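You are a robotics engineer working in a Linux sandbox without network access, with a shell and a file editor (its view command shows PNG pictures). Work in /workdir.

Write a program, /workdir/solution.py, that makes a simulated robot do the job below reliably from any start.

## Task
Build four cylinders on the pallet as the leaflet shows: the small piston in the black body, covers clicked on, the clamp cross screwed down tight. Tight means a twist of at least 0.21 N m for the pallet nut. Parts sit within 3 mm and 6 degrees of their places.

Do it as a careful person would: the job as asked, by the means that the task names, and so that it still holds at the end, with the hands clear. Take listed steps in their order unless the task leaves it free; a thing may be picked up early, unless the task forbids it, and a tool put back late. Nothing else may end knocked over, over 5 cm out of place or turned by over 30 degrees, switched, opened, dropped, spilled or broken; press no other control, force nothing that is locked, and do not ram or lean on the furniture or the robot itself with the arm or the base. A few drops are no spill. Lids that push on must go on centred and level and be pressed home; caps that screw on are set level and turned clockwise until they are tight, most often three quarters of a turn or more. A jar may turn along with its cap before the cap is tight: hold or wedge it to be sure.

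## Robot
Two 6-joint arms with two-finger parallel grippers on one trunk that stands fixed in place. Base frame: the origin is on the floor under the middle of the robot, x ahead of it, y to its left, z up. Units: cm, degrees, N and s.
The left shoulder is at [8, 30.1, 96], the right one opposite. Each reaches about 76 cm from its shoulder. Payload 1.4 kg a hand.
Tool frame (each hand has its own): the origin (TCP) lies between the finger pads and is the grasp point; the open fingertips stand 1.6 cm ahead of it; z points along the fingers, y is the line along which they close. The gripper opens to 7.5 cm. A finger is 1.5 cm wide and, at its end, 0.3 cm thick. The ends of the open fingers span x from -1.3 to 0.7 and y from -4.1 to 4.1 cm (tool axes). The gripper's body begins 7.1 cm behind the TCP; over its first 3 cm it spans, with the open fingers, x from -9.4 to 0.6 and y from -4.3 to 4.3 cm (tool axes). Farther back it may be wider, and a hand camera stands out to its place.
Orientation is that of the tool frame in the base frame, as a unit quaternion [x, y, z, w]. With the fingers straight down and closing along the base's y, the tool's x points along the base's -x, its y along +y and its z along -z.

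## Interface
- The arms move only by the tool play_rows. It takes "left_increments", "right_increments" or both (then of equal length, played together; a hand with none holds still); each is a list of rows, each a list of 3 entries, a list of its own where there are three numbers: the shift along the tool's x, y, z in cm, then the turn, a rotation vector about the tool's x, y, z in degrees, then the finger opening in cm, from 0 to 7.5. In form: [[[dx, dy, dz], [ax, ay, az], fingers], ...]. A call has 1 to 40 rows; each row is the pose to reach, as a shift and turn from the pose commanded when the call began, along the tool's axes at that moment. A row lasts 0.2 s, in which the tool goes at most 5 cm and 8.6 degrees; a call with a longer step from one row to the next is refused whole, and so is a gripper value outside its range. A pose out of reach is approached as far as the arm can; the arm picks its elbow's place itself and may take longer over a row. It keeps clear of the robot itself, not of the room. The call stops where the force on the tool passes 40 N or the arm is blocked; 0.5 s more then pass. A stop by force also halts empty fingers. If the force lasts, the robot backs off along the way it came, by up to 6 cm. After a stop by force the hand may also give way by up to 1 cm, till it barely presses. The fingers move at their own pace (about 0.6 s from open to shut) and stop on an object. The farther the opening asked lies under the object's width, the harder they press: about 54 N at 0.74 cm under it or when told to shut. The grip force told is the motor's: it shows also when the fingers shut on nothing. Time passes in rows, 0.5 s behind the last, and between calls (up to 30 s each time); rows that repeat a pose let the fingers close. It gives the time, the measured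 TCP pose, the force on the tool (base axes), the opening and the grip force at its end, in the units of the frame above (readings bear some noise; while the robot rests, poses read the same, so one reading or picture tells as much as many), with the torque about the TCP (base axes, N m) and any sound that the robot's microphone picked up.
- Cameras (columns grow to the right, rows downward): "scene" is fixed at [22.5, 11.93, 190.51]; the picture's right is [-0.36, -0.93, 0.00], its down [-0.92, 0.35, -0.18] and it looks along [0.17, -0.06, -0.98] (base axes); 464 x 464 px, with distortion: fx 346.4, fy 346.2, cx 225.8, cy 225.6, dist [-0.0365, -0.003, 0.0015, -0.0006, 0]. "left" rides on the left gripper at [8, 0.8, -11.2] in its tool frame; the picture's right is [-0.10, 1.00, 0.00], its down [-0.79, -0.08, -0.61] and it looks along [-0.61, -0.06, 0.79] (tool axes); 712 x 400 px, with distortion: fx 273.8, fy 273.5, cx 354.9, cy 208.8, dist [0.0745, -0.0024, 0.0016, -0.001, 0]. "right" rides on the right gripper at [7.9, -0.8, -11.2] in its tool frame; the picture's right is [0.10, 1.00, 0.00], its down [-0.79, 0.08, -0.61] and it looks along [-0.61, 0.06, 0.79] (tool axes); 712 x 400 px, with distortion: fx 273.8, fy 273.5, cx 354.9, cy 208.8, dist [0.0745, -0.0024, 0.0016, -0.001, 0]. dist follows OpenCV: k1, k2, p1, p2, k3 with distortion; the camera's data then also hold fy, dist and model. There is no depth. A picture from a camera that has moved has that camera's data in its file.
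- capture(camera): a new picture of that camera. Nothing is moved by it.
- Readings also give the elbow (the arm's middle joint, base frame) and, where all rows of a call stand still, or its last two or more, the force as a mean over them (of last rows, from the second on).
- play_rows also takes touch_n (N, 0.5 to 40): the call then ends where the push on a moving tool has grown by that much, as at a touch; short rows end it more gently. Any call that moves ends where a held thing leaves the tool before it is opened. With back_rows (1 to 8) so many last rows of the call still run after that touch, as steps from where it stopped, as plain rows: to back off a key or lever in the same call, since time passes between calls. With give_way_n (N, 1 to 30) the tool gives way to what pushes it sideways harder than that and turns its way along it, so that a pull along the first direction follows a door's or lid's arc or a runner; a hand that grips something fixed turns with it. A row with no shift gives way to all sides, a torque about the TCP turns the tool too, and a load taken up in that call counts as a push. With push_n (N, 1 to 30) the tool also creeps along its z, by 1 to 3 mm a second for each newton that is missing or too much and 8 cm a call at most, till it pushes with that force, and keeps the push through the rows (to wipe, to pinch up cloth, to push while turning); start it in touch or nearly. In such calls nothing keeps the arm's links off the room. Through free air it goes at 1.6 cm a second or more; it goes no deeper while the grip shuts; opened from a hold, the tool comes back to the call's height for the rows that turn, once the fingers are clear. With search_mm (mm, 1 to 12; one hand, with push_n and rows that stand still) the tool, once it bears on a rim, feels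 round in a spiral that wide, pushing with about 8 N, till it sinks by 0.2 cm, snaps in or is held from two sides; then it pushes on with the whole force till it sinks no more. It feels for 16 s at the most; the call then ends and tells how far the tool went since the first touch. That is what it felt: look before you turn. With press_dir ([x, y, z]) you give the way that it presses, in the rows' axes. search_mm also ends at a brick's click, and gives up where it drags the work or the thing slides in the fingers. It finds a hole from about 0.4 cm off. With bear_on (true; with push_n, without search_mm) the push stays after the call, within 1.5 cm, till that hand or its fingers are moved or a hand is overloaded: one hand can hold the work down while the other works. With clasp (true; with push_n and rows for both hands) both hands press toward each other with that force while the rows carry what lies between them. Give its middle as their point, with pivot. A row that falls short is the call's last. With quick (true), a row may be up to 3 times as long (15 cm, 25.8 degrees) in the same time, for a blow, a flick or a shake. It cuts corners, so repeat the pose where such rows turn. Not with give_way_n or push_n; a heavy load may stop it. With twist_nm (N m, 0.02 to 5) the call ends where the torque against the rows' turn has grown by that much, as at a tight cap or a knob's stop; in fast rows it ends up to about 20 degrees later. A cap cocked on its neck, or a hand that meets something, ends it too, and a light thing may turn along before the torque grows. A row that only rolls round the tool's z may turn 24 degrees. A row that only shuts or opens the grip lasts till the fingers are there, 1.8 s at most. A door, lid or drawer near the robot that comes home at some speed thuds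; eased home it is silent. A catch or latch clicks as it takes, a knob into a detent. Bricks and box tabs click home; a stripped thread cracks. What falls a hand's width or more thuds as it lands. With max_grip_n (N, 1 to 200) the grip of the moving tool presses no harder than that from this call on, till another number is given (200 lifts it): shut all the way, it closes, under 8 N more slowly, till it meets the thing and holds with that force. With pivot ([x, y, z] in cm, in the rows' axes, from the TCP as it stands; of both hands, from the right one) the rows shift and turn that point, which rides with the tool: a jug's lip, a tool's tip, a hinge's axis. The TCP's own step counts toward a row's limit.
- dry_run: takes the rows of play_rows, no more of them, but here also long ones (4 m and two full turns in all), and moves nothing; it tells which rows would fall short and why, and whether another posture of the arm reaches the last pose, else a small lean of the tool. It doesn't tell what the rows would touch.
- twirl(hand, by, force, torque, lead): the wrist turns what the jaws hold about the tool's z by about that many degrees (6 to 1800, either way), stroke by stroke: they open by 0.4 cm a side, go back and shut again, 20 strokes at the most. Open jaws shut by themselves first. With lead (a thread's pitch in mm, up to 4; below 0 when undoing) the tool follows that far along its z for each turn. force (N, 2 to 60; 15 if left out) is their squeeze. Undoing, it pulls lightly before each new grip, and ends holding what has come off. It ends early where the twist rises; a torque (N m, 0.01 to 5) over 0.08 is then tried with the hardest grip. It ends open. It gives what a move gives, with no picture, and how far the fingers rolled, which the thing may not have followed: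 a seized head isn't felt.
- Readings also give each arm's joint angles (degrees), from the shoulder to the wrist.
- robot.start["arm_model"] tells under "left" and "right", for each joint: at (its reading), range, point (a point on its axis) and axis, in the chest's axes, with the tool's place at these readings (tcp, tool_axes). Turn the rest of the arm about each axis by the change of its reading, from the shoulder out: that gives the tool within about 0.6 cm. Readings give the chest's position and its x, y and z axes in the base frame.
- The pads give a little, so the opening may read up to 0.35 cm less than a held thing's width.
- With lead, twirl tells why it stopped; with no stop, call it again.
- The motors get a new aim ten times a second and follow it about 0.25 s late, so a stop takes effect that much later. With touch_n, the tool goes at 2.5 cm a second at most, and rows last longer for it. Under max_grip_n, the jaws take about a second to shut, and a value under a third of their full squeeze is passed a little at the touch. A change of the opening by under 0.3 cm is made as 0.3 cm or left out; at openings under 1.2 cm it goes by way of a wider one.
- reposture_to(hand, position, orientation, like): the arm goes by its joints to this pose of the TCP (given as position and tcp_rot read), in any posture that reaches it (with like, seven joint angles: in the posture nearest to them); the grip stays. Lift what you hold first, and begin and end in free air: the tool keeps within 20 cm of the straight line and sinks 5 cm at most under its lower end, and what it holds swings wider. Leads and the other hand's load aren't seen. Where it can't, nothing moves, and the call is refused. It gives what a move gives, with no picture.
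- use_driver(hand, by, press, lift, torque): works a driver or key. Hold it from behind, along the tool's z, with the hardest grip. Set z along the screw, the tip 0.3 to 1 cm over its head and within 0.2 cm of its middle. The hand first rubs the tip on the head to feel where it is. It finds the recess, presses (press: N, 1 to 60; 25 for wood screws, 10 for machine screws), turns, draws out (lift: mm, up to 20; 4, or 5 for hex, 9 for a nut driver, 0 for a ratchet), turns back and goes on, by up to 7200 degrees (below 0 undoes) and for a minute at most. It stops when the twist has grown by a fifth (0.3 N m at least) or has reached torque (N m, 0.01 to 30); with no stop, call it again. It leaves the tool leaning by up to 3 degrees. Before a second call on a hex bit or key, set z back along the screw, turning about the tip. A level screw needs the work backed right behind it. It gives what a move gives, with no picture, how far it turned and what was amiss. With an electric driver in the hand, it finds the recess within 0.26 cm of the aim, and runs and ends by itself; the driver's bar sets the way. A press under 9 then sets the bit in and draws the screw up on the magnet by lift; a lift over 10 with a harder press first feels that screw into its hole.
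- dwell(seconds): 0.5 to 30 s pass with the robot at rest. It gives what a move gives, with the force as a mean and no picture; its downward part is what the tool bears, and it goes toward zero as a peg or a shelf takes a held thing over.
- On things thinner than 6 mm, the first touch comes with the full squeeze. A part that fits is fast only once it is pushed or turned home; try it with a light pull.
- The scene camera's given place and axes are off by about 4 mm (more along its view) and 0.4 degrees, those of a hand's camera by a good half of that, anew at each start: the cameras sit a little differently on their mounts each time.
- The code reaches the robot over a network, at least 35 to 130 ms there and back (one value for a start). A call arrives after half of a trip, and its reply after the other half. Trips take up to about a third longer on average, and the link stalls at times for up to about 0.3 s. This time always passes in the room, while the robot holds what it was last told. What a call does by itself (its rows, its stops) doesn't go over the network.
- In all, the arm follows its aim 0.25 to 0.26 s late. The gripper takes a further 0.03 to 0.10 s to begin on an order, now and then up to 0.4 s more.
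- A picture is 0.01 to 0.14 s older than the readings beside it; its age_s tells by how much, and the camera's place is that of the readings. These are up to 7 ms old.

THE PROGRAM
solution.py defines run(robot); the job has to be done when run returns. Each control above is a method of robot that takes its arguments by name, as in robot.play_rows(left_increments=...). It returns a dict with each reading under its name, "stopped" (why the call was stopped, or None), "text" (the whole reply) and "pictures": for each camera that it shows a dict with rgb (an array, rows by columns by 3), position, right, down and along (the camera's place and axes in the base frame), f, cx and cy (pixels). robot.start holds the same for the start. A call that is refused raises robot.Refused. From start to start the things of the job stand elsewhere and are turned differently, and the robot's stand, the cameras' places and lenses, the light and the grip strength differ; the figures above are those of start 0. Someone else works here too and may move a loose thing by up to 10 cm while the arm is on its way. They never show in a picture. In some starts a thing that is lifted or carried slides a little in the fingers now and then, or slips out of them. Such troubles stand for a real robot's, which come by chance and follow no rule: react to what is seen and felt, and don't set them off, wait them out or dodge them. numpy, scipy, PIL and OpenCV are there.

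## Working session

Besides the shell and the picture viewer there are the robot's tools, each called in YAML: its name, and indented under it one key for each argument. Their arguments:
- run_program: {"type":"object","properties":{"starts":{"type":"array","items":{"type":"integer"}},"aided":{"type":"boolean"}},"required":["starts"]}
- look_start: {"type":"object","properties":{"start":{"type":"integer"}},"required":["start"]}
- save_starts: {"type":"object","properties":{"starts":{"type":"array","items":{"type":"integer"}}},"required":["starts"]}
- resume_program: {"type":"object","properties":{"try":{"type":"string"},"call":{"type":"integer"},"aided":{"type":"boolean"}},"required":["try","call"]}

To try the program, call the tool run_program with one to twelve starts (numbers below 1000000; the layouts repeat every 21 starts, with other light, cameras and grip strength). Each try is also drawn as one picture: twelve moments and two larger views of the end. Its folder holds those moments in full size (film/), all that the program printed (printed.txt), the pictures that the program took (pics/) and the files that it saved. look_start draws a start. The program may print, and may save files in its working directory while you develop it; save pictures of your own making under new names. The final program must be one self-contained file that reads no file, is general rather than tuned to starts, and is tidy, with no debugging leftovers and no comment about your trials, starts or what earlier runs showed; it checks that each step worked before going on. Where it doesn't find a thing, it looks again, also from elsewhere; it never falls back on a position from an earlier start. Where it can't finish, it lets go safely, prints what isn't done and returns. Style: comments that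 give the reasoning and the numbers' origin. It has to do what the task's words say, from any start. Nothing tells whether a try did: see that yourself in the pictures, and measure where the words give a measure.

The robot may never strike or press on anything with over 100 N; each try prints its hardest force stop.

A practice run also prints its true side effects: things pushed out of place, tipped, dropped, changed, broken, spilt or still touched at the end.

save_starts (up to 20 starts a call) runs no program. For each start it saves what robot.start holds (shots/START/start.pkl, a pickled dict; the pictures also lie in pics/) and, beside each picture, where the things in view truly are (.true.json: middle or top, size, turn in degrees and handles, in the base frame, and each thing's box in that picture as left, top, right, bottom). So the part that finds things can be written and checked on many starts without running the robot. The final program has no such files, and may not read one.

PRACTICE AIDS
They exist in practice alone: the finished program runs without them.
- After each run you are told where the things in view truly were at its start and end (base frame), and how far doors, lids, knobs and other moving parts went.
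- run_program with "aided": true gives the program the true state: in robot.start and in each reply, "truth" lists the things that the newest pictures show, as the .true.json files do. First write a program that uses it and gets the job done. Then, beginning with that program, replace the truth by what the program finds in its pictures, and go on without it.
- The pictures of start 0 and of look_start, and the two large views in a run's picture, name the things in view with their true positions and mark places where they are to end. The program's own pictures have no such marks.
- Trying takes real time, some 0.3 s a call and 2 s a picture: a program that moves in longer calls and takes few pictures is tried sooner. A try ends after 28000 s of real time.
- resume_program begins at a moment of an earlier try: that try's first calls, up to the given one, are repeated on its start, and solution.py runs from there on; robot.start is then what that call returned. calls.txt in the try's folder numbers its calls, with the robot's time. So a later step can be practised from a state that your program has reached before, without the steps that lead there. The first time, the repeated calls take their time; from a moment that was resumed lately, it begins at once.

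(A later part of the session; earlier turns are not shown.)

run_program:
  starts: [26,30,31,35,36,28,34,37,38,39,40,41]
  aided: true

```text
start 26: the program ran to its end; ended at 230 s after 178 calls; force stops 0; side effects: none; picture: runs/016_start26/film.png
truly, at the start (base frame, cm): cylinder pallet middle [62.8, 30.2, 78.0], turned -93.0 degrees; cylinder body middle [43.0, 9.0, 75.6], turned -168.0 degrees; large piston middle [80.3, -23.0, 76.3], turned 167.0 degrees; return spring middle [51.4, -11.7, 74.8], turned 166.0 degrees; cylinder body middle [44.0, 41.7, 75.6], turned 100.0 degrees; small piston middle [41.5, -33.7, 76.3], turned -50.0 degrees; return spring middle [49.6, -38.1, 74.8], turned -84.0 degrees; cylinder body middle [49.0, 31.3, 75.6], turned -161.0 degrees; large piston middle [49.1, -32.0, 76.3], turned -17.0 degrees; return spring middle [37.4, 16.5, 74.8], turned -87.0 degrees; cylinder body middle [42.7, 49.7, 75.6], turned 81.0 degrees; large piston middle [36.8, -19.8, 76.3], turned -5.0 degrees; return spring middle [59.5, -30.0, 74.8], turned 145.0 degrees; clamp cross middle [63.8, -15.3, 75.1], turned 96.0 degrees; cylinder cover middle [43.1, 18.9, 74.7], turned -4.0 degrees; cylinder cover middle [34.8, 21.3, 74.7], turned 10.0 degrees
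truly, at the end (base frame, cm): cylinder pallet middle [56.5, 7.0, 79.0], turned -90.0 degrees; cylinder body middle [53.0, 3.5, 77.4], turned -178.0 degrees; large piston middle [54.5, -30.1, 76.3], turned 162.0 degrees; return spring middle [51.4, -11.7, 74.8], turned 166.0 degrees; cylinder body middle [59.8, 3.6, 77.4], turned 45.0 degrees; small piston middle [41.5, -33.7, 76.3], turned -50.0 degrees; return spring middle [49.6, -38.1, 74.8], turned -84.0 degrees; cylinder body middle [53.0, 10.3, 77.4], turned 174.0 degrees; large piston middle [49.1, -32.0, 76.3], turned -17.0 degrees; return spring middle [37.4, 16.5, 74.8], turned -87.0 degrees; cylinder body middle [59.9, 10.3, 77.4], turned -24.0 degrees; large piston middle [36.8, -19.8, 76.3], turned -5.0 degrees; return spring middle [66.4, -23.1, 74.8], turned 141.0 degrees; clamp cross middle [63.8, -15.3, 75.1], turned 96.0 degrees; cylinder cover middle [43.1, 18.9, 74.7], turned -4.0 degrees; cylinder cover middle [34.8, 21.3, 74.7], turned 10.0 degrees
not done: SHORT RUN OK
real 374 cpu 35

start 30: the program ran to its end; ended at 226 s after 176 calls; force stops 0; side effects: none; picture: runs/016_start30/film.png
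truly, at the start (base frame, cm): cylinder pallet middle [58.7, 32.4, 78.0], turned -105.0 degrees; cylinder body middle [46.5, 32.3, 75.6], turned 9.0 degrees; large piston middle [67.4, -8.0, 76.3], turned 90.0 degrees; return spring middle [51.4, -23.0, 74.8], turned -9.0 degrees; cylinder body middle [44.5, 2.1, 75.6], turned -87.0 degrees; small piston middle [34.8, -40.8, 76.3], turned -67.0 degrees; return spring middle [56.9, -39.8, 74.8], turned -92.0 degrees; cylinder body middle [63.2, 16.7, 75.6], turned 27.0 degrees; large piston middle [39.0, -10.9, 76.3], turned 128.0 degrees; return spring middle [38.6, -24.8, 74.8], turned 60.0 degrees; cylinder body middle [69.6, 0.0, 75.6], turned 175.0 degrees; large piston middle [36.6, -34.5, 76.3], turned 157.0 degrees; return spring middle [34.1, -26.1, 74.8], turned -163.0 degrees; clamp cross middle [63.3, -24.6, 75.1], turned 173.0 degrees; cylinder cover middle [34.7, 5.8, 74.7], turned 31.0 degrees; cylinder cover middle [45.2, 9.6, 74.7], turned 36.0 degrees
truly, at the end (base frame, cm): cylinder pallet middle [56.5, -3.0, 79.0], turned -90.0 degrees; cylinder body middle [53.1, -6.3, 77.4], turned -6.0 degrees; large piston middle [67.4, -8.0, 76.3], turned 90.0 degrees; return spring middle [51.4, -23.0, 74.8], turned -9.0 degrees; cylinder body middle [59.9, -6.3, 77.4], turned -47.0 degrees; small piston middle [34.8, -40.8, 76.3], turned -67.0 degrees; return spring middle [56.9, -39.8, 74.8], turned -92.0 degrees; cylinder body middle [53.1, 0.5, 77.4], turned 12.0 degrees; large piston middle [39.0, -10.9, 76.3], turned 128.0 degrees; return spring middle [38.6, -24.8, 74.8], turned 60.0 degrees; cylinder body middle [59.9, 0.4, 77.4], turned 145.0 degrees; large piston middle [36.6, -34.5,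 76.3], turned 157.0 degrees; return spring middle [34.1, -26.1, 74.8], turned -163.0 degrees; clamp cross middle [63.3, -24.6, 75.1], turned 173.0 degrees; cylinder cover middle [34.7, 5.8, 74.7], turned 31.0 degrees; cylinder cover middle [45.2, 9.6, 74.7], turned 36.0 degrees
not done: SHORT RUN OK
real 373 cpu 34

start 31: the program ran to its end; ended at 134 s after 102 calls; force stops 0; side effects: none; picture: runs/016_start31/film.png
truly, at the start (base frame, cm): cylinder pallet middle [70.5, 33.0, 78.0], turned -17.0 degrees; cylinder body middle [34.4, 8.7, 75.6], turned -46.0 degrees; large piston middle [67.0, -1.0, 76.3], turned 6.0 degrees; return spring middle [63.9, -36.5, 74.8], turned -4.0 degrees; cylinder body middle [42.8, -2.0, 75.6], turned 53.0 degrees; small piston middle [50.3, -20.0, 76.3], turned 29.0 degrees; return spring middle [48.7, -36.0, 74.8], turned 88.0 degrees; cylinder body middle [37.1, 21.1, 75.6], turned -83.0 degrees; large piston middle [39.9, -38.5, 76.3], turned -34.0 degrees; return spring middle [31.5, -11.7, 74.8], turned 162.0 degrees; cylinder body middle [60.9, 18.6, 75.6], turned -39.0 degrees; large piston middle [48.5, -42.5, 76.3], turned 25.0 degrees; return spring middle [38.0, -22.1, 74.8], turned -165.0 degrees; clamp cross middle [62.3, -23.4, 75.1], turned -63.0 degrees; cylinder cover middle [53.6, 21.4, 74.7], turned 101.0 degrees; cylinder cover middle [36.5, -29.1, 74.7], turned 59.0 degrees
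truly, at the end (base frame, cm): cylinder pallet middle [57.0, -1.6, 80.0], turned -90.0 degrees; cylinder body middle [34.4, 8.7, 75.6], turned -46.0 degrees; large piston middle [65.1, -7.4, 74.9], turned -95.0 degrees; return spring middle [63.9, -36.5, 74.8], turned -4.0 degrees; cylinder body middle [42.8, -2.0, 75.6], turned 53.0 degrees; small piston middle [50.3, -20.0, 76.3], turned 29.0 degrees; return spring middle [48.7, -36.0, 74.8], turned 88.0 degrees; cylinder body middle [37.1, 21.1, 75.6], turned -83.0 degrees; large piston middle [39.9, -38.5, 76.3], turned -34.0 degrees; return spring middle [31.5, -11.7, 74.8], turned 162.0 degrees; cylinder body middle [60.9, 18.6, 75.6], turned -39.0 degrees; large piston middle [48.5, -42.5, 76.3], turned 25.0 degrees; return spring middle [38.0, -22.1, 74.8], turned -165.0 degrees; clamp cross middle [62.3, -23.4, 75.1], turned -63.0 degrees; cylinder cover middle [53.6, 21.4, 74.7], turned 101.0 degrees; cylinder cover middle [36.5, -29.1, 74.7], turned 59.0 degrees
not done: there is no room to press
real 246 cpu 31

start 35: the program ran to its end; ended at 234 s after 188 calls; force stops 0; side effects: none; picture: runs/016_start35/film.png
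truly, at the start (base frame, cm): cylinder pallet middle [48.0, 26.4, 78.0], turned 177.0 degrees; cylinder body middle [35.4, 38.8, 75.6], turned -7.0 degrees; large piston middle [34.7, 2.0, 76.3], turned 49.0 degrees; return spring middle [33.1, 13.2, 74.8], turned 65.0 degrees; cylinder body middle [29.4, 19.5, 75.6], turned -89.0 degrees; small piston middle [39.9, -35.6, 76.3], turned 67.0 degrees; return spring middle [52.7, -29.8, 74.8], turned 50.0 degrees; cylinder body middle [48.8, 44.5, 75.6], turned -147.0 degrees; large piston middle [27.9, -11.9, 76.3], turned -136.0 degrees; return spring middle [31.5, -7.2, 74.8], turned -176.0 degrees; cylinder body middle [37.9, 52.4, 75.6], turned 36.0 degrees; large piston middle [48.1, -23.6, 76.3], turned -37.0 degrees; return spring middle [43.9, -30.1, 74.8], turned -42.0 degrees; clamp cross middle [40.5, -12.2, 75.1], turned -163.0 degrees; cylinder cover middle [58.6, 8.6, 74.7], turned 102.0 degrees; cylinder cover middle [31.4, 31.6, 74.7], turned 43.0 degrees
truly, at the end (base frame, cm): cylinder pallet middle [46.5, 6.9, 79.0], turned -90.0 degrees; cylinder body middle [43.1, 3.5, 77.4], turned -20.0 degrees; large piston middle [34.7, 2.0, 76.3], turned 49.0 degrees; return spring middle [33.1, 13.2, 74.8], turned 65.0 degrees; cylinder body middle [49.9, 3.5, 77.4], turned 128.0 degrees; small piston middle [39.9, -35.6, 76.3], turned 67.0 degrees; return spring middle [52.7, -29.8, 74.8], turned 50.0 degrees; cylinder body middle [43.1, 10.3, 77.4], turned 163.0 degrees; large piston middle [27.9, -11.9, 76.3], turned -136.0 degrees; return spring middle [31.5, -7.2, 74.8], turned -176.0 degrees; cylinder body middle [49.9, 10.3, 77.4], turned 11.0 degrees; large piston middle [48.1, -23.6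, 76.3], turned -37.0 degrees; return spring middle [43.9, -30.1, 74.8], turned -42.0 degrees; clamp cross middle [40.5, -12.2, 75.1], turned -163.0 degrees; cylinder cover middle [31.4, 31.6, 74.7], turned 43.0 degrees; cylinder cover middle [55.9, -12.7, 74.7], turned 152.0 degrees
not done: SHORT RUN OK
real 393 cpu 34

start 36: the program ran to its end; ended at 222 s after 175 calls; force stops 0; side effects: none; picture: runs/016_start36/film.png
truly, at the start (base frame, cm): cylinder pallet middle [54.1, 40.7, 78.0], turned -2.0 degrees; cylinder body middle [54.0, 25.5, 75.6], turned 136.0 degrees; large piston middle [65.6, 4.5, 76.3], turned 27.0 degrees; return spring middle [48.7, -35.7, 74.8], turned 11.0 degrees; cylinder body middle [33.6, 14.5, 75.6], turned 177.0 degrees; small piston middle [37.3, -7.8, 76.3], turned -154.0 degrees; return spring middle [32.6, -10.2, 74.8], turned 62.0 degrees; cylinder body middle [38.2, 33.2, 75.6], turned -121.0 degrees; large piston middle [55.3, -31.6, 76.3], turned -94.0 degrees; return spring middle [29.7, -41.4, 74.8], turned 141.0 degrees; cylinder body middle [37.7, 8.0, 75.6], turned -32.0 degrees; large piston middle [41.0, -15.6, 76.3], turned 57.0 degrees; return spring middle [50.5, -22.6, 74.8], turned -139.0 degrees; clamp cross middle [75.5, -25.6, 75.1], turned -52.0 degrees; cylinder cover middle [30.8, -22.0, 74.7], turned -105.0 degrees; cylinder cover middle [38.0, -2.3, 74.7], turned -69.0 degrees
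truly, at the end (base frame, cm): cylinder pallet middle [51.5, 2.0, 79.0], turned -90.0 degrees; cylinder body middle [54.8, 5.4, 77.4], turned 56.0 degrees; large piston middle [65.6, 4.5, 76.3], turned 27.0 degrees; return spring middle [48.7, -35.7, 74.8], turned 11.0 degrees; cylinder body middle [54.8, -1.4, 77.4], turned -163.0 degrees; small piston middle [37.3, -7.8, 76.3], turned -154.0 degrees; cylinder body middle [48.1, 5.4, 77.4], turned -156.0 degrees; large piston middle [55.3, -31.6, 76.3], turned -94.0 degrees; return spring middle [29.7, -41.4, 74.8], turned 141.0 degrees; cylinder body middle [48.0, -1.4, 77.4], turned -58.0 degrees; large piston middle [41.0, -15.6, 76.3], turned 57.0 degrees; return spring middle [50.5, -22.6, 74.8], turned -139.0 degrees; clamp cross middle [75.5, -25.6, 75.1], turned -52.0 degrees; cylinder cover middle [30.8, -22.0, 74.7], turned -105.0 degrees; cylinder cover middle [38.0, -2.3, 74.7], turned -69.0 degrees; cylinder cover middle [30.2, 1.5, 74.7], turned -123.0 degrees
not done: SHORT RUN OK
real 364 cpu 34

start 28: the program ran to its end; ended at 950 s after 777 calls; force stops 0; side effects: none; picture: runs/016_start28/film.png
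truly, at the start (base frame, cm): cylinder pallet middle [56.6, 42.2, 78.0], turned -127.0 degrees; cylinder body middle [31.7, 29.3, 75.6], turned 3.0 degrees; large piston middle [59.5, 18.9, 76.3], turned 126.0 degrees; return spring middle [34.1, -29.1, 74.8], turned 52.0 degrees; cylinder body middle [34.4, 2.1, 75.6], turned -156.0 degrees; small piston middle [35.7, -22.1, 76.3], turned -52.0 degrees; return spring middle [38.7, 10.2, 74.8], turned 67.0 degrees; cylinder body middle [40.7, 34.7, 75.6], turned -87.0 degrees; large piston middle [38.9, -6.4, 76.3], turned 121.0 degrees; return spring middle [51.5, -24.9, 74.8], turned -20.0 degrees; cylinder body middle [42.9, 23.2, 75.6], turned -78.0 degrees; large piston middle [49.1, -17.6, 76.3], turned 101.0 degrees; return spring middle [29.2, -17.3, 74.8], turned 170.0 degrees; clamp cross middle [58.6, -12.2, 75.1], turned 164.0 degrees; cylinder cover middle [42.0, 45.9, 74.7], turned -47.0 degrees; cylinder cover middle [30.0, 22.8, 74.7], turned 149.0 degrees
truly, at the end (base frame, cm): cylinder pallet middle [56.7, 42.5, 78.0], turned -128.0 degrees; cylinder body middle [31.7, 29.3, 75.6], turned 3.0 degrees; return spring middle [34.1, -29.1, 74.8], turned 52.0 degrees; cylinder body middle [34.4, 2.1, 75.6], turned -156.0 degrees; small piston middle [35.7, -22.1, 76.3], turned -52.0 degrees; return spring middle [38.7, 10.2, 74.8], turned 67.0 degrees; cylinder body middle [40.7, 34.7, 75.6], turned -87.0 degrees; large piston middle [38.9, -6.4, 76.3], turned 121.0 degrees; return spring middle [51.5, -24.9, 74.8], turned -20.0 degrees; cylinder body middle [42.9, 23.2, 75.6], turned -78.0 degrees; large piston middle [49.1, -17.6, 76.3], turned 101.0 degrees; return spring middle [29.2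, -17.3, 74.8], turned 170.0 degrees; clamp cross middle [58.6, -12.2, 75.1], turned 164.0 degrees; cylinder cover middle [42.0, 45.9, 74.7], turned -47.0 degrees; cylinder cover middle [30.0, 22.8, 74.7], turned 149.0 degrees; cylinder cover middle [60.2, 25.4, 74.7], turned 29.0 degrees
not done: the pallet doesn't go in
real 1227 cpu 73

start 34: the program ran to its end; ended at 323 s after 250 calls; force stops 0; side effects: none; picture: runs/016_start34/film.png
truly, at the start (base frame, cm): cylinder pallet middle [52.6, 34.4, 78.0], turned 154.0 degrees; cylinder body middle [29.2, 36.2, 75.6], turned -128.0 degrees; large piston middle [32.3, -33.4, 76.3], turned -7.0 degrees; return spring middle [57.4, -40.3, 74.8], turned -80.0 degrees; cylinder body middle [58.0, 7.1, 75.6], turned -97.0 degrees; small piston middle [41.0, -17.1, 76.3], turned -144.0 degrees; return spring middle [24.3, -12.2, 74.8], turned 124.0 degrees; cylinder body middle [35.8, 43.7, 75.6], turned 138.0 degrees; large piston middle [32.0, -3.1, 76.3], turned 159.0 degrees; return spring middle [29.7, -17.3, 74.8], turned -139.0 degrees; cylinder body middle [37.6, 23.9, 75.6], turned -60.0 degrees; large piston middle [29.2, -23.9, 76.3], turned 3.0 degrees; return spring middle [33.7, 8.2, 74.8], turned -161.0 degrees; clamp cross middle [55.5, -27.5, 75.1], turned -107.0 degrees; cylinder cover middle [22.2, 15.2, 74.7], turned -70.0 degrees; cylinder cover middle [52.9, -14.4, 74.7], turned -93.0 degrees
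truly, at the end (base frame, cm): cylinder pallet middle [46.5, 2.0, 79.0], turned -90.0 degrees; cylinder body middle [49.8, 5.5, 77.4], turned -172.0 degrees; large piston middle [32.3, -33.4, 76.3], turned -7.0 degrees; return spring middle [57.4, -40.3, 74.8], turned -80.0 degrees; cylinder body middle [49.8, -1.4, 77.4], turned -107.0 degrees; small piston middle [41.0, -17.1, 76.3], turned -144.0 degrees; return spring middle [24.3, -12.2, 74.8], turned 124.0 degrees; cylinder body middle [43.1, 5.4, 77.4], turned 73.0 degrees; large piston middle [32.0, -3.1, 76.3], turned 159.0 degrees; return spring middle [29.7, -17.3, 74.8], turned -139.0 degrees; cylinder body middle [43.1, -1.4, 77.4], turned -54.0 degrees; large piston middle [29.2, -23.9, 76.3], turned 3.0 degrees; return spring middle [33.6, 8.2, 74.8], turned -161.0 degrees; clamp cross middle [55.5, -27.5, 75.1], turned -107.0 degrees; cylinder cover middle [22.2, 15.2, 74.7], turned -70.0 degrees; cylinder cover middle [52.9, -14.4, 74.7], turned -93.0 degrees
not done: not found in 22 looks: silver body
real 513 cpu 65

start 37: the program ran to its end; ended at 206 s after 156 calls; force stops 0; side effects: none; picture: runs/016_start37/film.png
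truly, at the start (base frame, cm): cylinder pallet middle [51.7, 25.1, 78.0], turned -99.0 degrees; cylinder body middle [39.3, 20.8, 75.6], turned -152.0 degrees; large piston middle [51.1, -17.9, 76.3], turned 37.0 degrees; return spring middle [32.8, -10.0, 74.8], turned -23.0 degrees; cylinder body middle [64.3, -3.6, 75.6], turned -168.0 degrees; small piston middle [63.6, -16.0, 76.3], turned 96.0 degrees; return spring middle [53.3, -29.3, 74.8], turned 74.0 degrees; cylinder body middle [32.3, 34.6, 75.6], turned 11.0 degrees; large piston middle [37.0, -39.6, 76.3], turned 112.0 degrees; return spring middle [64.1, -9.4, 74.8], turned -170.0 degrees; cylinder body middle [40.4, 10.9, 75.6], turned -37.0 degrees; large piston middle [70.1, -29.7, 76.3], turned -141.0 degrees; return spring middle [29.6, -26.2, 74.8], turned 111.0 degrees; clamp cross middle [59.6, -39.6, 75.1], turned 148.0 degrees; cylinder cover middle [60.3, 10.0, 74.7], turned -55.0 degrees; cylinder cover middle [37.8, 2.6, 74.7], turned 100.0 degrees
truly, at the end (base frame, cm): cylinder pallet middle [51.5, -3.0, 79.0], turned -90.0 degrees; cylinder body middle [54.9, 0.3, 77.4], turned 137.0 degrees; large piston middle [51.1, -17.9, 76.3], turned 37.0 degrees; return spring middle [32.8, -10.0, 74.8], turned -23.0 degrees; cylinder body middle [54.9, -6.5, 77.4], turned -113.0 degrees; small piston middle [63.6, -16.0, 76.3], turned 96.0 degrees; return spring middle [53.3, -29.3, 74.8], turned 74.0 degrees; cylinder body middle [48.1, 0.4, 77.4], turned -34.0 degrees; large piston middle [37.0, -39.6, 76.3], turned 112.0 degrees; return spring middle [64.1, -9.4, 74.8], turned -170.0 degrees; cylinder body middle [48.1, -6.4, 77.4], turned -56.0 degrees; large piston middle [70.1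, -29.7, 76.3], turned -141.0 degrees; return spring middle [29.6, -26.2, 74.8], turned 111.0 degrees; clamp cross middle [59.6, -39.6, 75.1], turned 148.0 degrees; cylinder cover middle [60.3, 10.0, 74.7], turned -55.0 degrees; cylinder cover middle [37.8, 2.6, 74.7], turned 100.0 degrees
not done: SHORT RUN OK
real 354 cpu 31

start 38: the program ran to its end; ended at 200 s after 158 calls; force stops 0; side effects: none; picture: runs/016_start38/film.png
truly, at the start (base frame, cm): cylinder pallet middle [50.0, 37.1, 78.0], turned 118.0 degrees; cylinder body middle [35.0, 28.9, 75.6], turned -136.0 degrees; large piston middle [58.8, 13.6, 76.3], turned 51.0 degrees; return spring middle [25.9, -15.4, 74.8], turned 29.0 degrees; cylinder body middle [42.6, 22.8, 75.6], turned 174.0 degrees; small piston middle [32.4, -9.7, 76.3], turned -5.0 degrees; return spring middle [31.9, 6.0, 74.8], turned 67.0 degrees; cylinder body middle [23.6, 28.1, 75.6], turned 166.0 degrees; large piston middle [27.0, -9.5, 76.3], turned 68.0 degrees; return spring middle [43.6, -8.9, 74.8], turned 90.0 degrees; cylinder body middle [56.8, 20.9, 75.6], turned 48.0 degrees; large piston middle [36.0, -14.5, 76.3], turned -57.0 degrees; return spring middle [49.3, -8.4, 74.8], turned -151.0 degrees; clamp cross middle [42.6, -27.6, 75.1], turned 94.0 degrees; cylinder cover middle [32.1, 18.7, 74.7], turned 114.0 degrees; cylinder cover middle [28.0, 41.8, 74.7], turned -160.0 degrees
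truly, at the end (base frame, cm): cylinder pallet middle [46.5, 7.0, 79.0], turned -90.0 degrees; cylinder body middle [43.1, 3.6, 77.4], turned -136.0 degrees; large piston middle [58.8, 13.6, 76.3], turned 51.0 degrees; return spring middle [25.9, -15.4, 74.8], turned 29.0 degrees; cylinder body middle [49.9, 3.6, 77.4], turned 153.0 degrees; small piston middle [32.4, -9.7, 76.3], turned -5.0 degrees; return spring middle [31.9, 6.0, 74.8], turned 67.0 degrees; cylinder body middle [43.0, 10.4, 77.4], turned -159.0 degrees; large piston middle [27.0, -9.5, 76.3], turned 68.0 degrees; return spring middle [43.6, -8.9, 74.8], turned 90.0 degrees; cylinder body middle [49.8, 10.4, 77.4], turned 73.0 degrees; large piston middle [36.0, -14.5, 76.3], turned -57.0 degrees; return spring middle [49.3, -8.4, 74.8], turned -151.0 degrees; clamp cross middle [42.6, -27.6, 75.1], turned 94.0 degrees; cylinder cover middle [32.1, 18.7, 74.7], turned 114.0 degrees; cylinder cover middle [28.0, 41.8, 74.7], turned -160.0 degrees
not done: SHORT RUN OK
real 340 cpu 29

start 39: the program ran to its end; ended at 188 s after 151 calls; force stops 0; side effects: none; picture: runs/016_start39/film.png
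truly, at the start (base frame, cm): cylinder pallet middle [53.3, 28.3, 78.0], turned 91.0 degrees; cylinder body middle [40.1, 22.7, 75.6], turned 18.0 degrees; large piston middle [36.9, -10.5, 76.3], turned -7.0 degrees; return spring middle [35.5, 15.3, 74.8], turned 138.0 degrees; cylinder body middle [62.0, 12.6, 75.6], turned 41.0 degrees; small piston middle [38.6, 8.4, 76.3], turned -74.0 degrees; return spring middle [48.6, -10.3, 74.8], turned -3.0 degrees; cylinder body middle [61.1, 44.9, 75.6], turned -112.0 degrees; large piston middle [48.6, -6.2, 76.3], turned 21.0 degrees; return spring middle [33.9, -4.7, 74.8], turned -106.0 degrees; cylinder body middle [34.8, 39.5, 75.6], turned -164.0 degrees; large piston middle [56.7, -9.8, 76.3], turned -116.0 degrees; return spring middle [39.5, -27.2, 74.8], turned -111.0 degrees; clamp cross middle [57.8, -25.1, 75.1], turned -19.0 degrees; cylinder cover middle [33.0, -17.0, 74.7], turned 165.0 degrees; cylinder cover middle [46.1, -23.6, 74.7], turned -38.0 degrees
truly, at the end (base frame, cm): cylinder pallet middle [51.5, 7.0, 79.0], turned -90.0 degrees; cylinder body middle [48.0, 3.6, 77.4], turned 28.0 degrees; large piston middle [36.9, -10.5, 76.3], turned -7.0 degrees; return spring middle [35.5, 15.3, 74.8], turned 138.0 degrees; cylinder body middle [54.9, 3.6, 77.4], turned 26.0 degrees; small piston middle [38.6, 8.4, 76.3], turned -74.0 degrees; return spring middle [48.6, -10.3, 74.8], turned -3.0 degrees; cylinder body middle [48.1, 10.4, 77.4], turned -152.0 degrees; large piston middle [48.6, -6.2, 76.3], turned 21.0 degrees; return spring middle [33.9, -4.7, 74.8], turned -106.0 degrees; cylinder body middle [54.8, 10.5, 77.4], turned -164.0 degrees; large piston middle [56.7, -9.8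, 76.3], turned -116.0 degrees; return spring middle [39.5, -27.2, 74.8], turned -111.0 degrees; clamp cross middle [57.8, -25.1, 75.1], turned -19.0 degrees; cylinder cover middle [33.0, -17.0, 74.7], turned 165.0 degrees; cylinder cover middle [46.1, -23.6, 74.7], turned -38.0 degrees
not done: SHORT RUN OK
real 320 cpu 30

start 40: the program ran to its end; ended at 191 s after 144 calls; force stops 0; side effects: none; picture: runs/016_start40/film.png
truly, at the start (base frame, cm): cylinder pallet middle [54.7, 48.5, 78.0], turned -55.0 degrees; cylinder body middle [56.0, 28.8, 75.6], turned 4.0 degrees; large piston middle [45.7, -15.8, 76.3], turned -25.0 degrees; return spring middle [54.7, -5.3, 74.8], turned -167.0 degrees; cylinder body middle [39.9, 26.6, 75.6], turned -72.0 degrees; small piston middle [45.2, -30.1, 76.3], turned 174.0 degrees; return spring middle [39.3, 12.1, 74.8], turned 178.0 degrees; cylinder body middle [30.9, 43.1, 75.6], turned 134.0 degrees; large piston middle [65.1, -20.8, 76.3], turned 160.0 degrees; return spring middle [65.0, -16.6, 74.8], turned 71.0 degrees; cylinder body middle [32.3, 9.0, 75.6], turned -174.0 degrees; large piston middle [39.8, -15.7, 76.3], turned -142.0 degrees; return spring middle [38.6, -29.7, 74.8], turned 108.0 degrees; clamp cross middle [54.1, -13.8, 75.1], turned 92.0 degrees; cylinder cover middle [35.1, 0.7, 74.7], turned 81.0 degrees; cylinder cover middle [33.0, -8.2, 74.7], turned 46.0 degrees
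truly, at the end (base frame, cm): cylinder pallet middle [51.5, 12.0, 79.0], turned -90.0 degrees; cylinder body middle [54.9, 15.4, 77.4], turned 19.0 degrees; large piston middle [45.7, -15.8, 76.3], turned -25.0 degrees; return spring middle [54.7, -5.3, 74.8], turned -167.0 degrees; cylinder body middle [54.9, 8.5, 77.4], turned -98.0 degrees; small piston middle [45.2, -30.1, 76.3], turned 174.0 degrees; return spring middle [39.3, 12.1, 74.8], turned 178.0 degrees; cylinder body middle [48.1, 15.3, 77.4], turned 84.0 degrees; large piston middle [65.1, -20.8, 76.3], turned 160.0 degrees; return spring middle [65.0, -16.6, 74.8], turned 71.0 degrees; cylinder body middle [48.2, 8.5, 77.4], turned 171.0 degrees; large piston middle [39.8, -15.7, 76.3], turned -142.0 degrees; return spring middle [38.6, -29.7, 74.8], turned 108.0 degrees; clamp cross middle [54.1, -13.8, 75.1], turned 92.0 degrees; cylinder cover middle [35.1, 0.7, 74.7], turned 81.0 degrees; cylinder cover middle [33.0, -8.2, 74.7], turned 46.0 degrees
not done: SHORT RUN OK
real 302 cpu 29

start 41: the program ran to its end; ended at 188 s after 151 calls; force stops 0; side effects: none; picture: runs/016_start41/film.png
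truly, at the start (base frame, cm): cylinder pallet middle [60.2, 42.6, 78.0], turned 80.0 degrees; cylinder body middle [34.4, 45.0, 75.6], turned 141.0 degrees; large piston middle [42.3, -20.6, 76.3], turned -133.0 degrees; return spring middle [57.5, -27.2, 74.8], turned 127.0 degrees; cylinder body middle [58.8, 25.9, 75.6], turned -147.0 degrees; small piston middle [42.6, -25.5, 76.3], turned -134.0 degrees; return spring middle [30.4, -9.7, 74.8], turned 178.0 degrees; cylinder body middle [47.4, 31.2, 75.6], turned -134.0 degrees; large piston middle [57.8, -9.4, 76.3], turned -163.0 degrees; return spring middle [54.5, -17.0, 74.8], turned -158.0 degrees; cylinder body middle [30.5, 10.8, 75.6], turned 70.0 degrees; large piston middle [41.0, 7.8, 76.3], turned -81.0 degrees; return spring middle [56.2, -20.7, 74.8], turned -112.0 degrees; clamp cross middle [39.4, -10.6, 75.1], turned 115.0 degrees; cylinder cover middle [33.8, 0.8, 74.7], turned -77.0 degrees; cylinder cover middle [60.7, 18.6, 74.7], turned -152.0 degrees
truly, at the end (base frame, cm): cylinder pallet middle [51.5, 7.0, 79.0], turned -90.0 degrees; cylinder body middle [48.1, 3.6, 77.4], turned 118.0 degrees; large piston middle [42.3, -20.6, 76.3], turned -133.0 degrees; return spring middle [57.5, -27.2, 74.8], turned 127.0 degrees; cylinder body middle [54.8, 3.6, 77.4], turned -171.0 degrees; small piston middle [42.6, -25.5, 76.3], turned -134.0 degrees; cylinder body middle [48.1, 10.3, 77.4], turned -159.0 degrees; large piston middle [57.8, -9.4, 76.3], turned -163.0 degrees; return spring middle [54.5, -17.0, 74.8], turned -158.0 degrees; cylinder body middle [54.9, 10.3, 77.4], turned 127.0 degrees; large piston middle [41.0, 7.8, 76.3], turned -81.0 degrees; return spring middle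 [56.2, -20.7, 74.8], turned -112.0 degrees; clamp cross middle [39.4, -10.6, 75.1], turned 115.0 degrees; cylinder cover middle [33.8, 0.8, 74.7], turned -77.0 degrees; cylinder cover middle [60.7, 18.6, 74.7], turned -152.0 degrees; cylinder cover middle [39.0, 21.5, 74.7], turned 166.0 degrees
not done: SHORT RUN OK
real 317 cpu 32
```

```bash
cd /workdir && ls && wc -l src/* && cat build.sh && cat tmp/lg.sh tmp/key.sh && ls runs | tail -30
```

```text
__pycache__
build.sh
dev.py
dev_tail.py
ex_base.py
old
pics
runs
shots
solution.py
src
start0
tmp
     9 src/s00_head.py
    71 src/s10_geom.py
   122 src/s20_shape.py
   139 src/s30_parts.py
   199 src/s40_fit.py
    58 src/s45_hand.py
    95 src/s50_kin.py
    93 src/s55_find.py
   304 src/s60_world.py
    64 src/s65_room.py
   196 src/s70_arm.py
   222 src/s75_plan.py
   503 src/s80_job.py
  2075 total
#!/bin/bash
# build.sh [extra file]: the development build; "final": without the harness
cd /workdir
if [ "$1" = final ]; then cat src/s*.py | grep -v '^ *note(' > solution.py; else cat src/s*.py $1 dev_tail.py > solution.py; fi
python -m py_compile solution.py && wc -l solution.py
#!/bin/bash
awk -v a=$2 -v b=$3 '{n=substr($1,2)+0} n>=a && n<=b' /workdir/runs/$1/log.txt | sed -E 's/ +/ /g; s/\[ /[/g; s/ \]/]/g; s/([^0-9])0\.([0-9])/\1.\2/g' | cut -c1-${4:-150}
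#!/bin/bash
# key.sh RUN from to pattern
awk -v a=$2 -v b=$3 '{n=substr($1,2)+0} n>=a && n<=b' /workdir/runs/$1/log.txt | grep -E "${4:-HOP|TROUBLE|FAILURE|RECOVER|PRESS|wiggle|down to|taken|stands|DROP|pressed|STROKE|strokes|NOT SEEN|hangs}" | sed -E 's/ +/ /g; s/\[ /[/g; s/ \]/]/g; s/([^0-9])0\.([0-9])/\1.\2/g; s/9999+[0-9]//; s/0000+[0-9]//' | cut -c1-${5:-110}
013_start3
013_start6
014_start1
014_start10
014_start11
014_start12
014_start13
014_start14
014_start15
014_start2
014_start6
014_start7
014_start8
014_start9
015_start5
016_start26
016_start28
016_start30
016_start31
016_start34
016_start35
016_start36
016_start37
016_start38
016_start39
016_start40
016_start41
sol012.py
sol014.py
sol016.py
```

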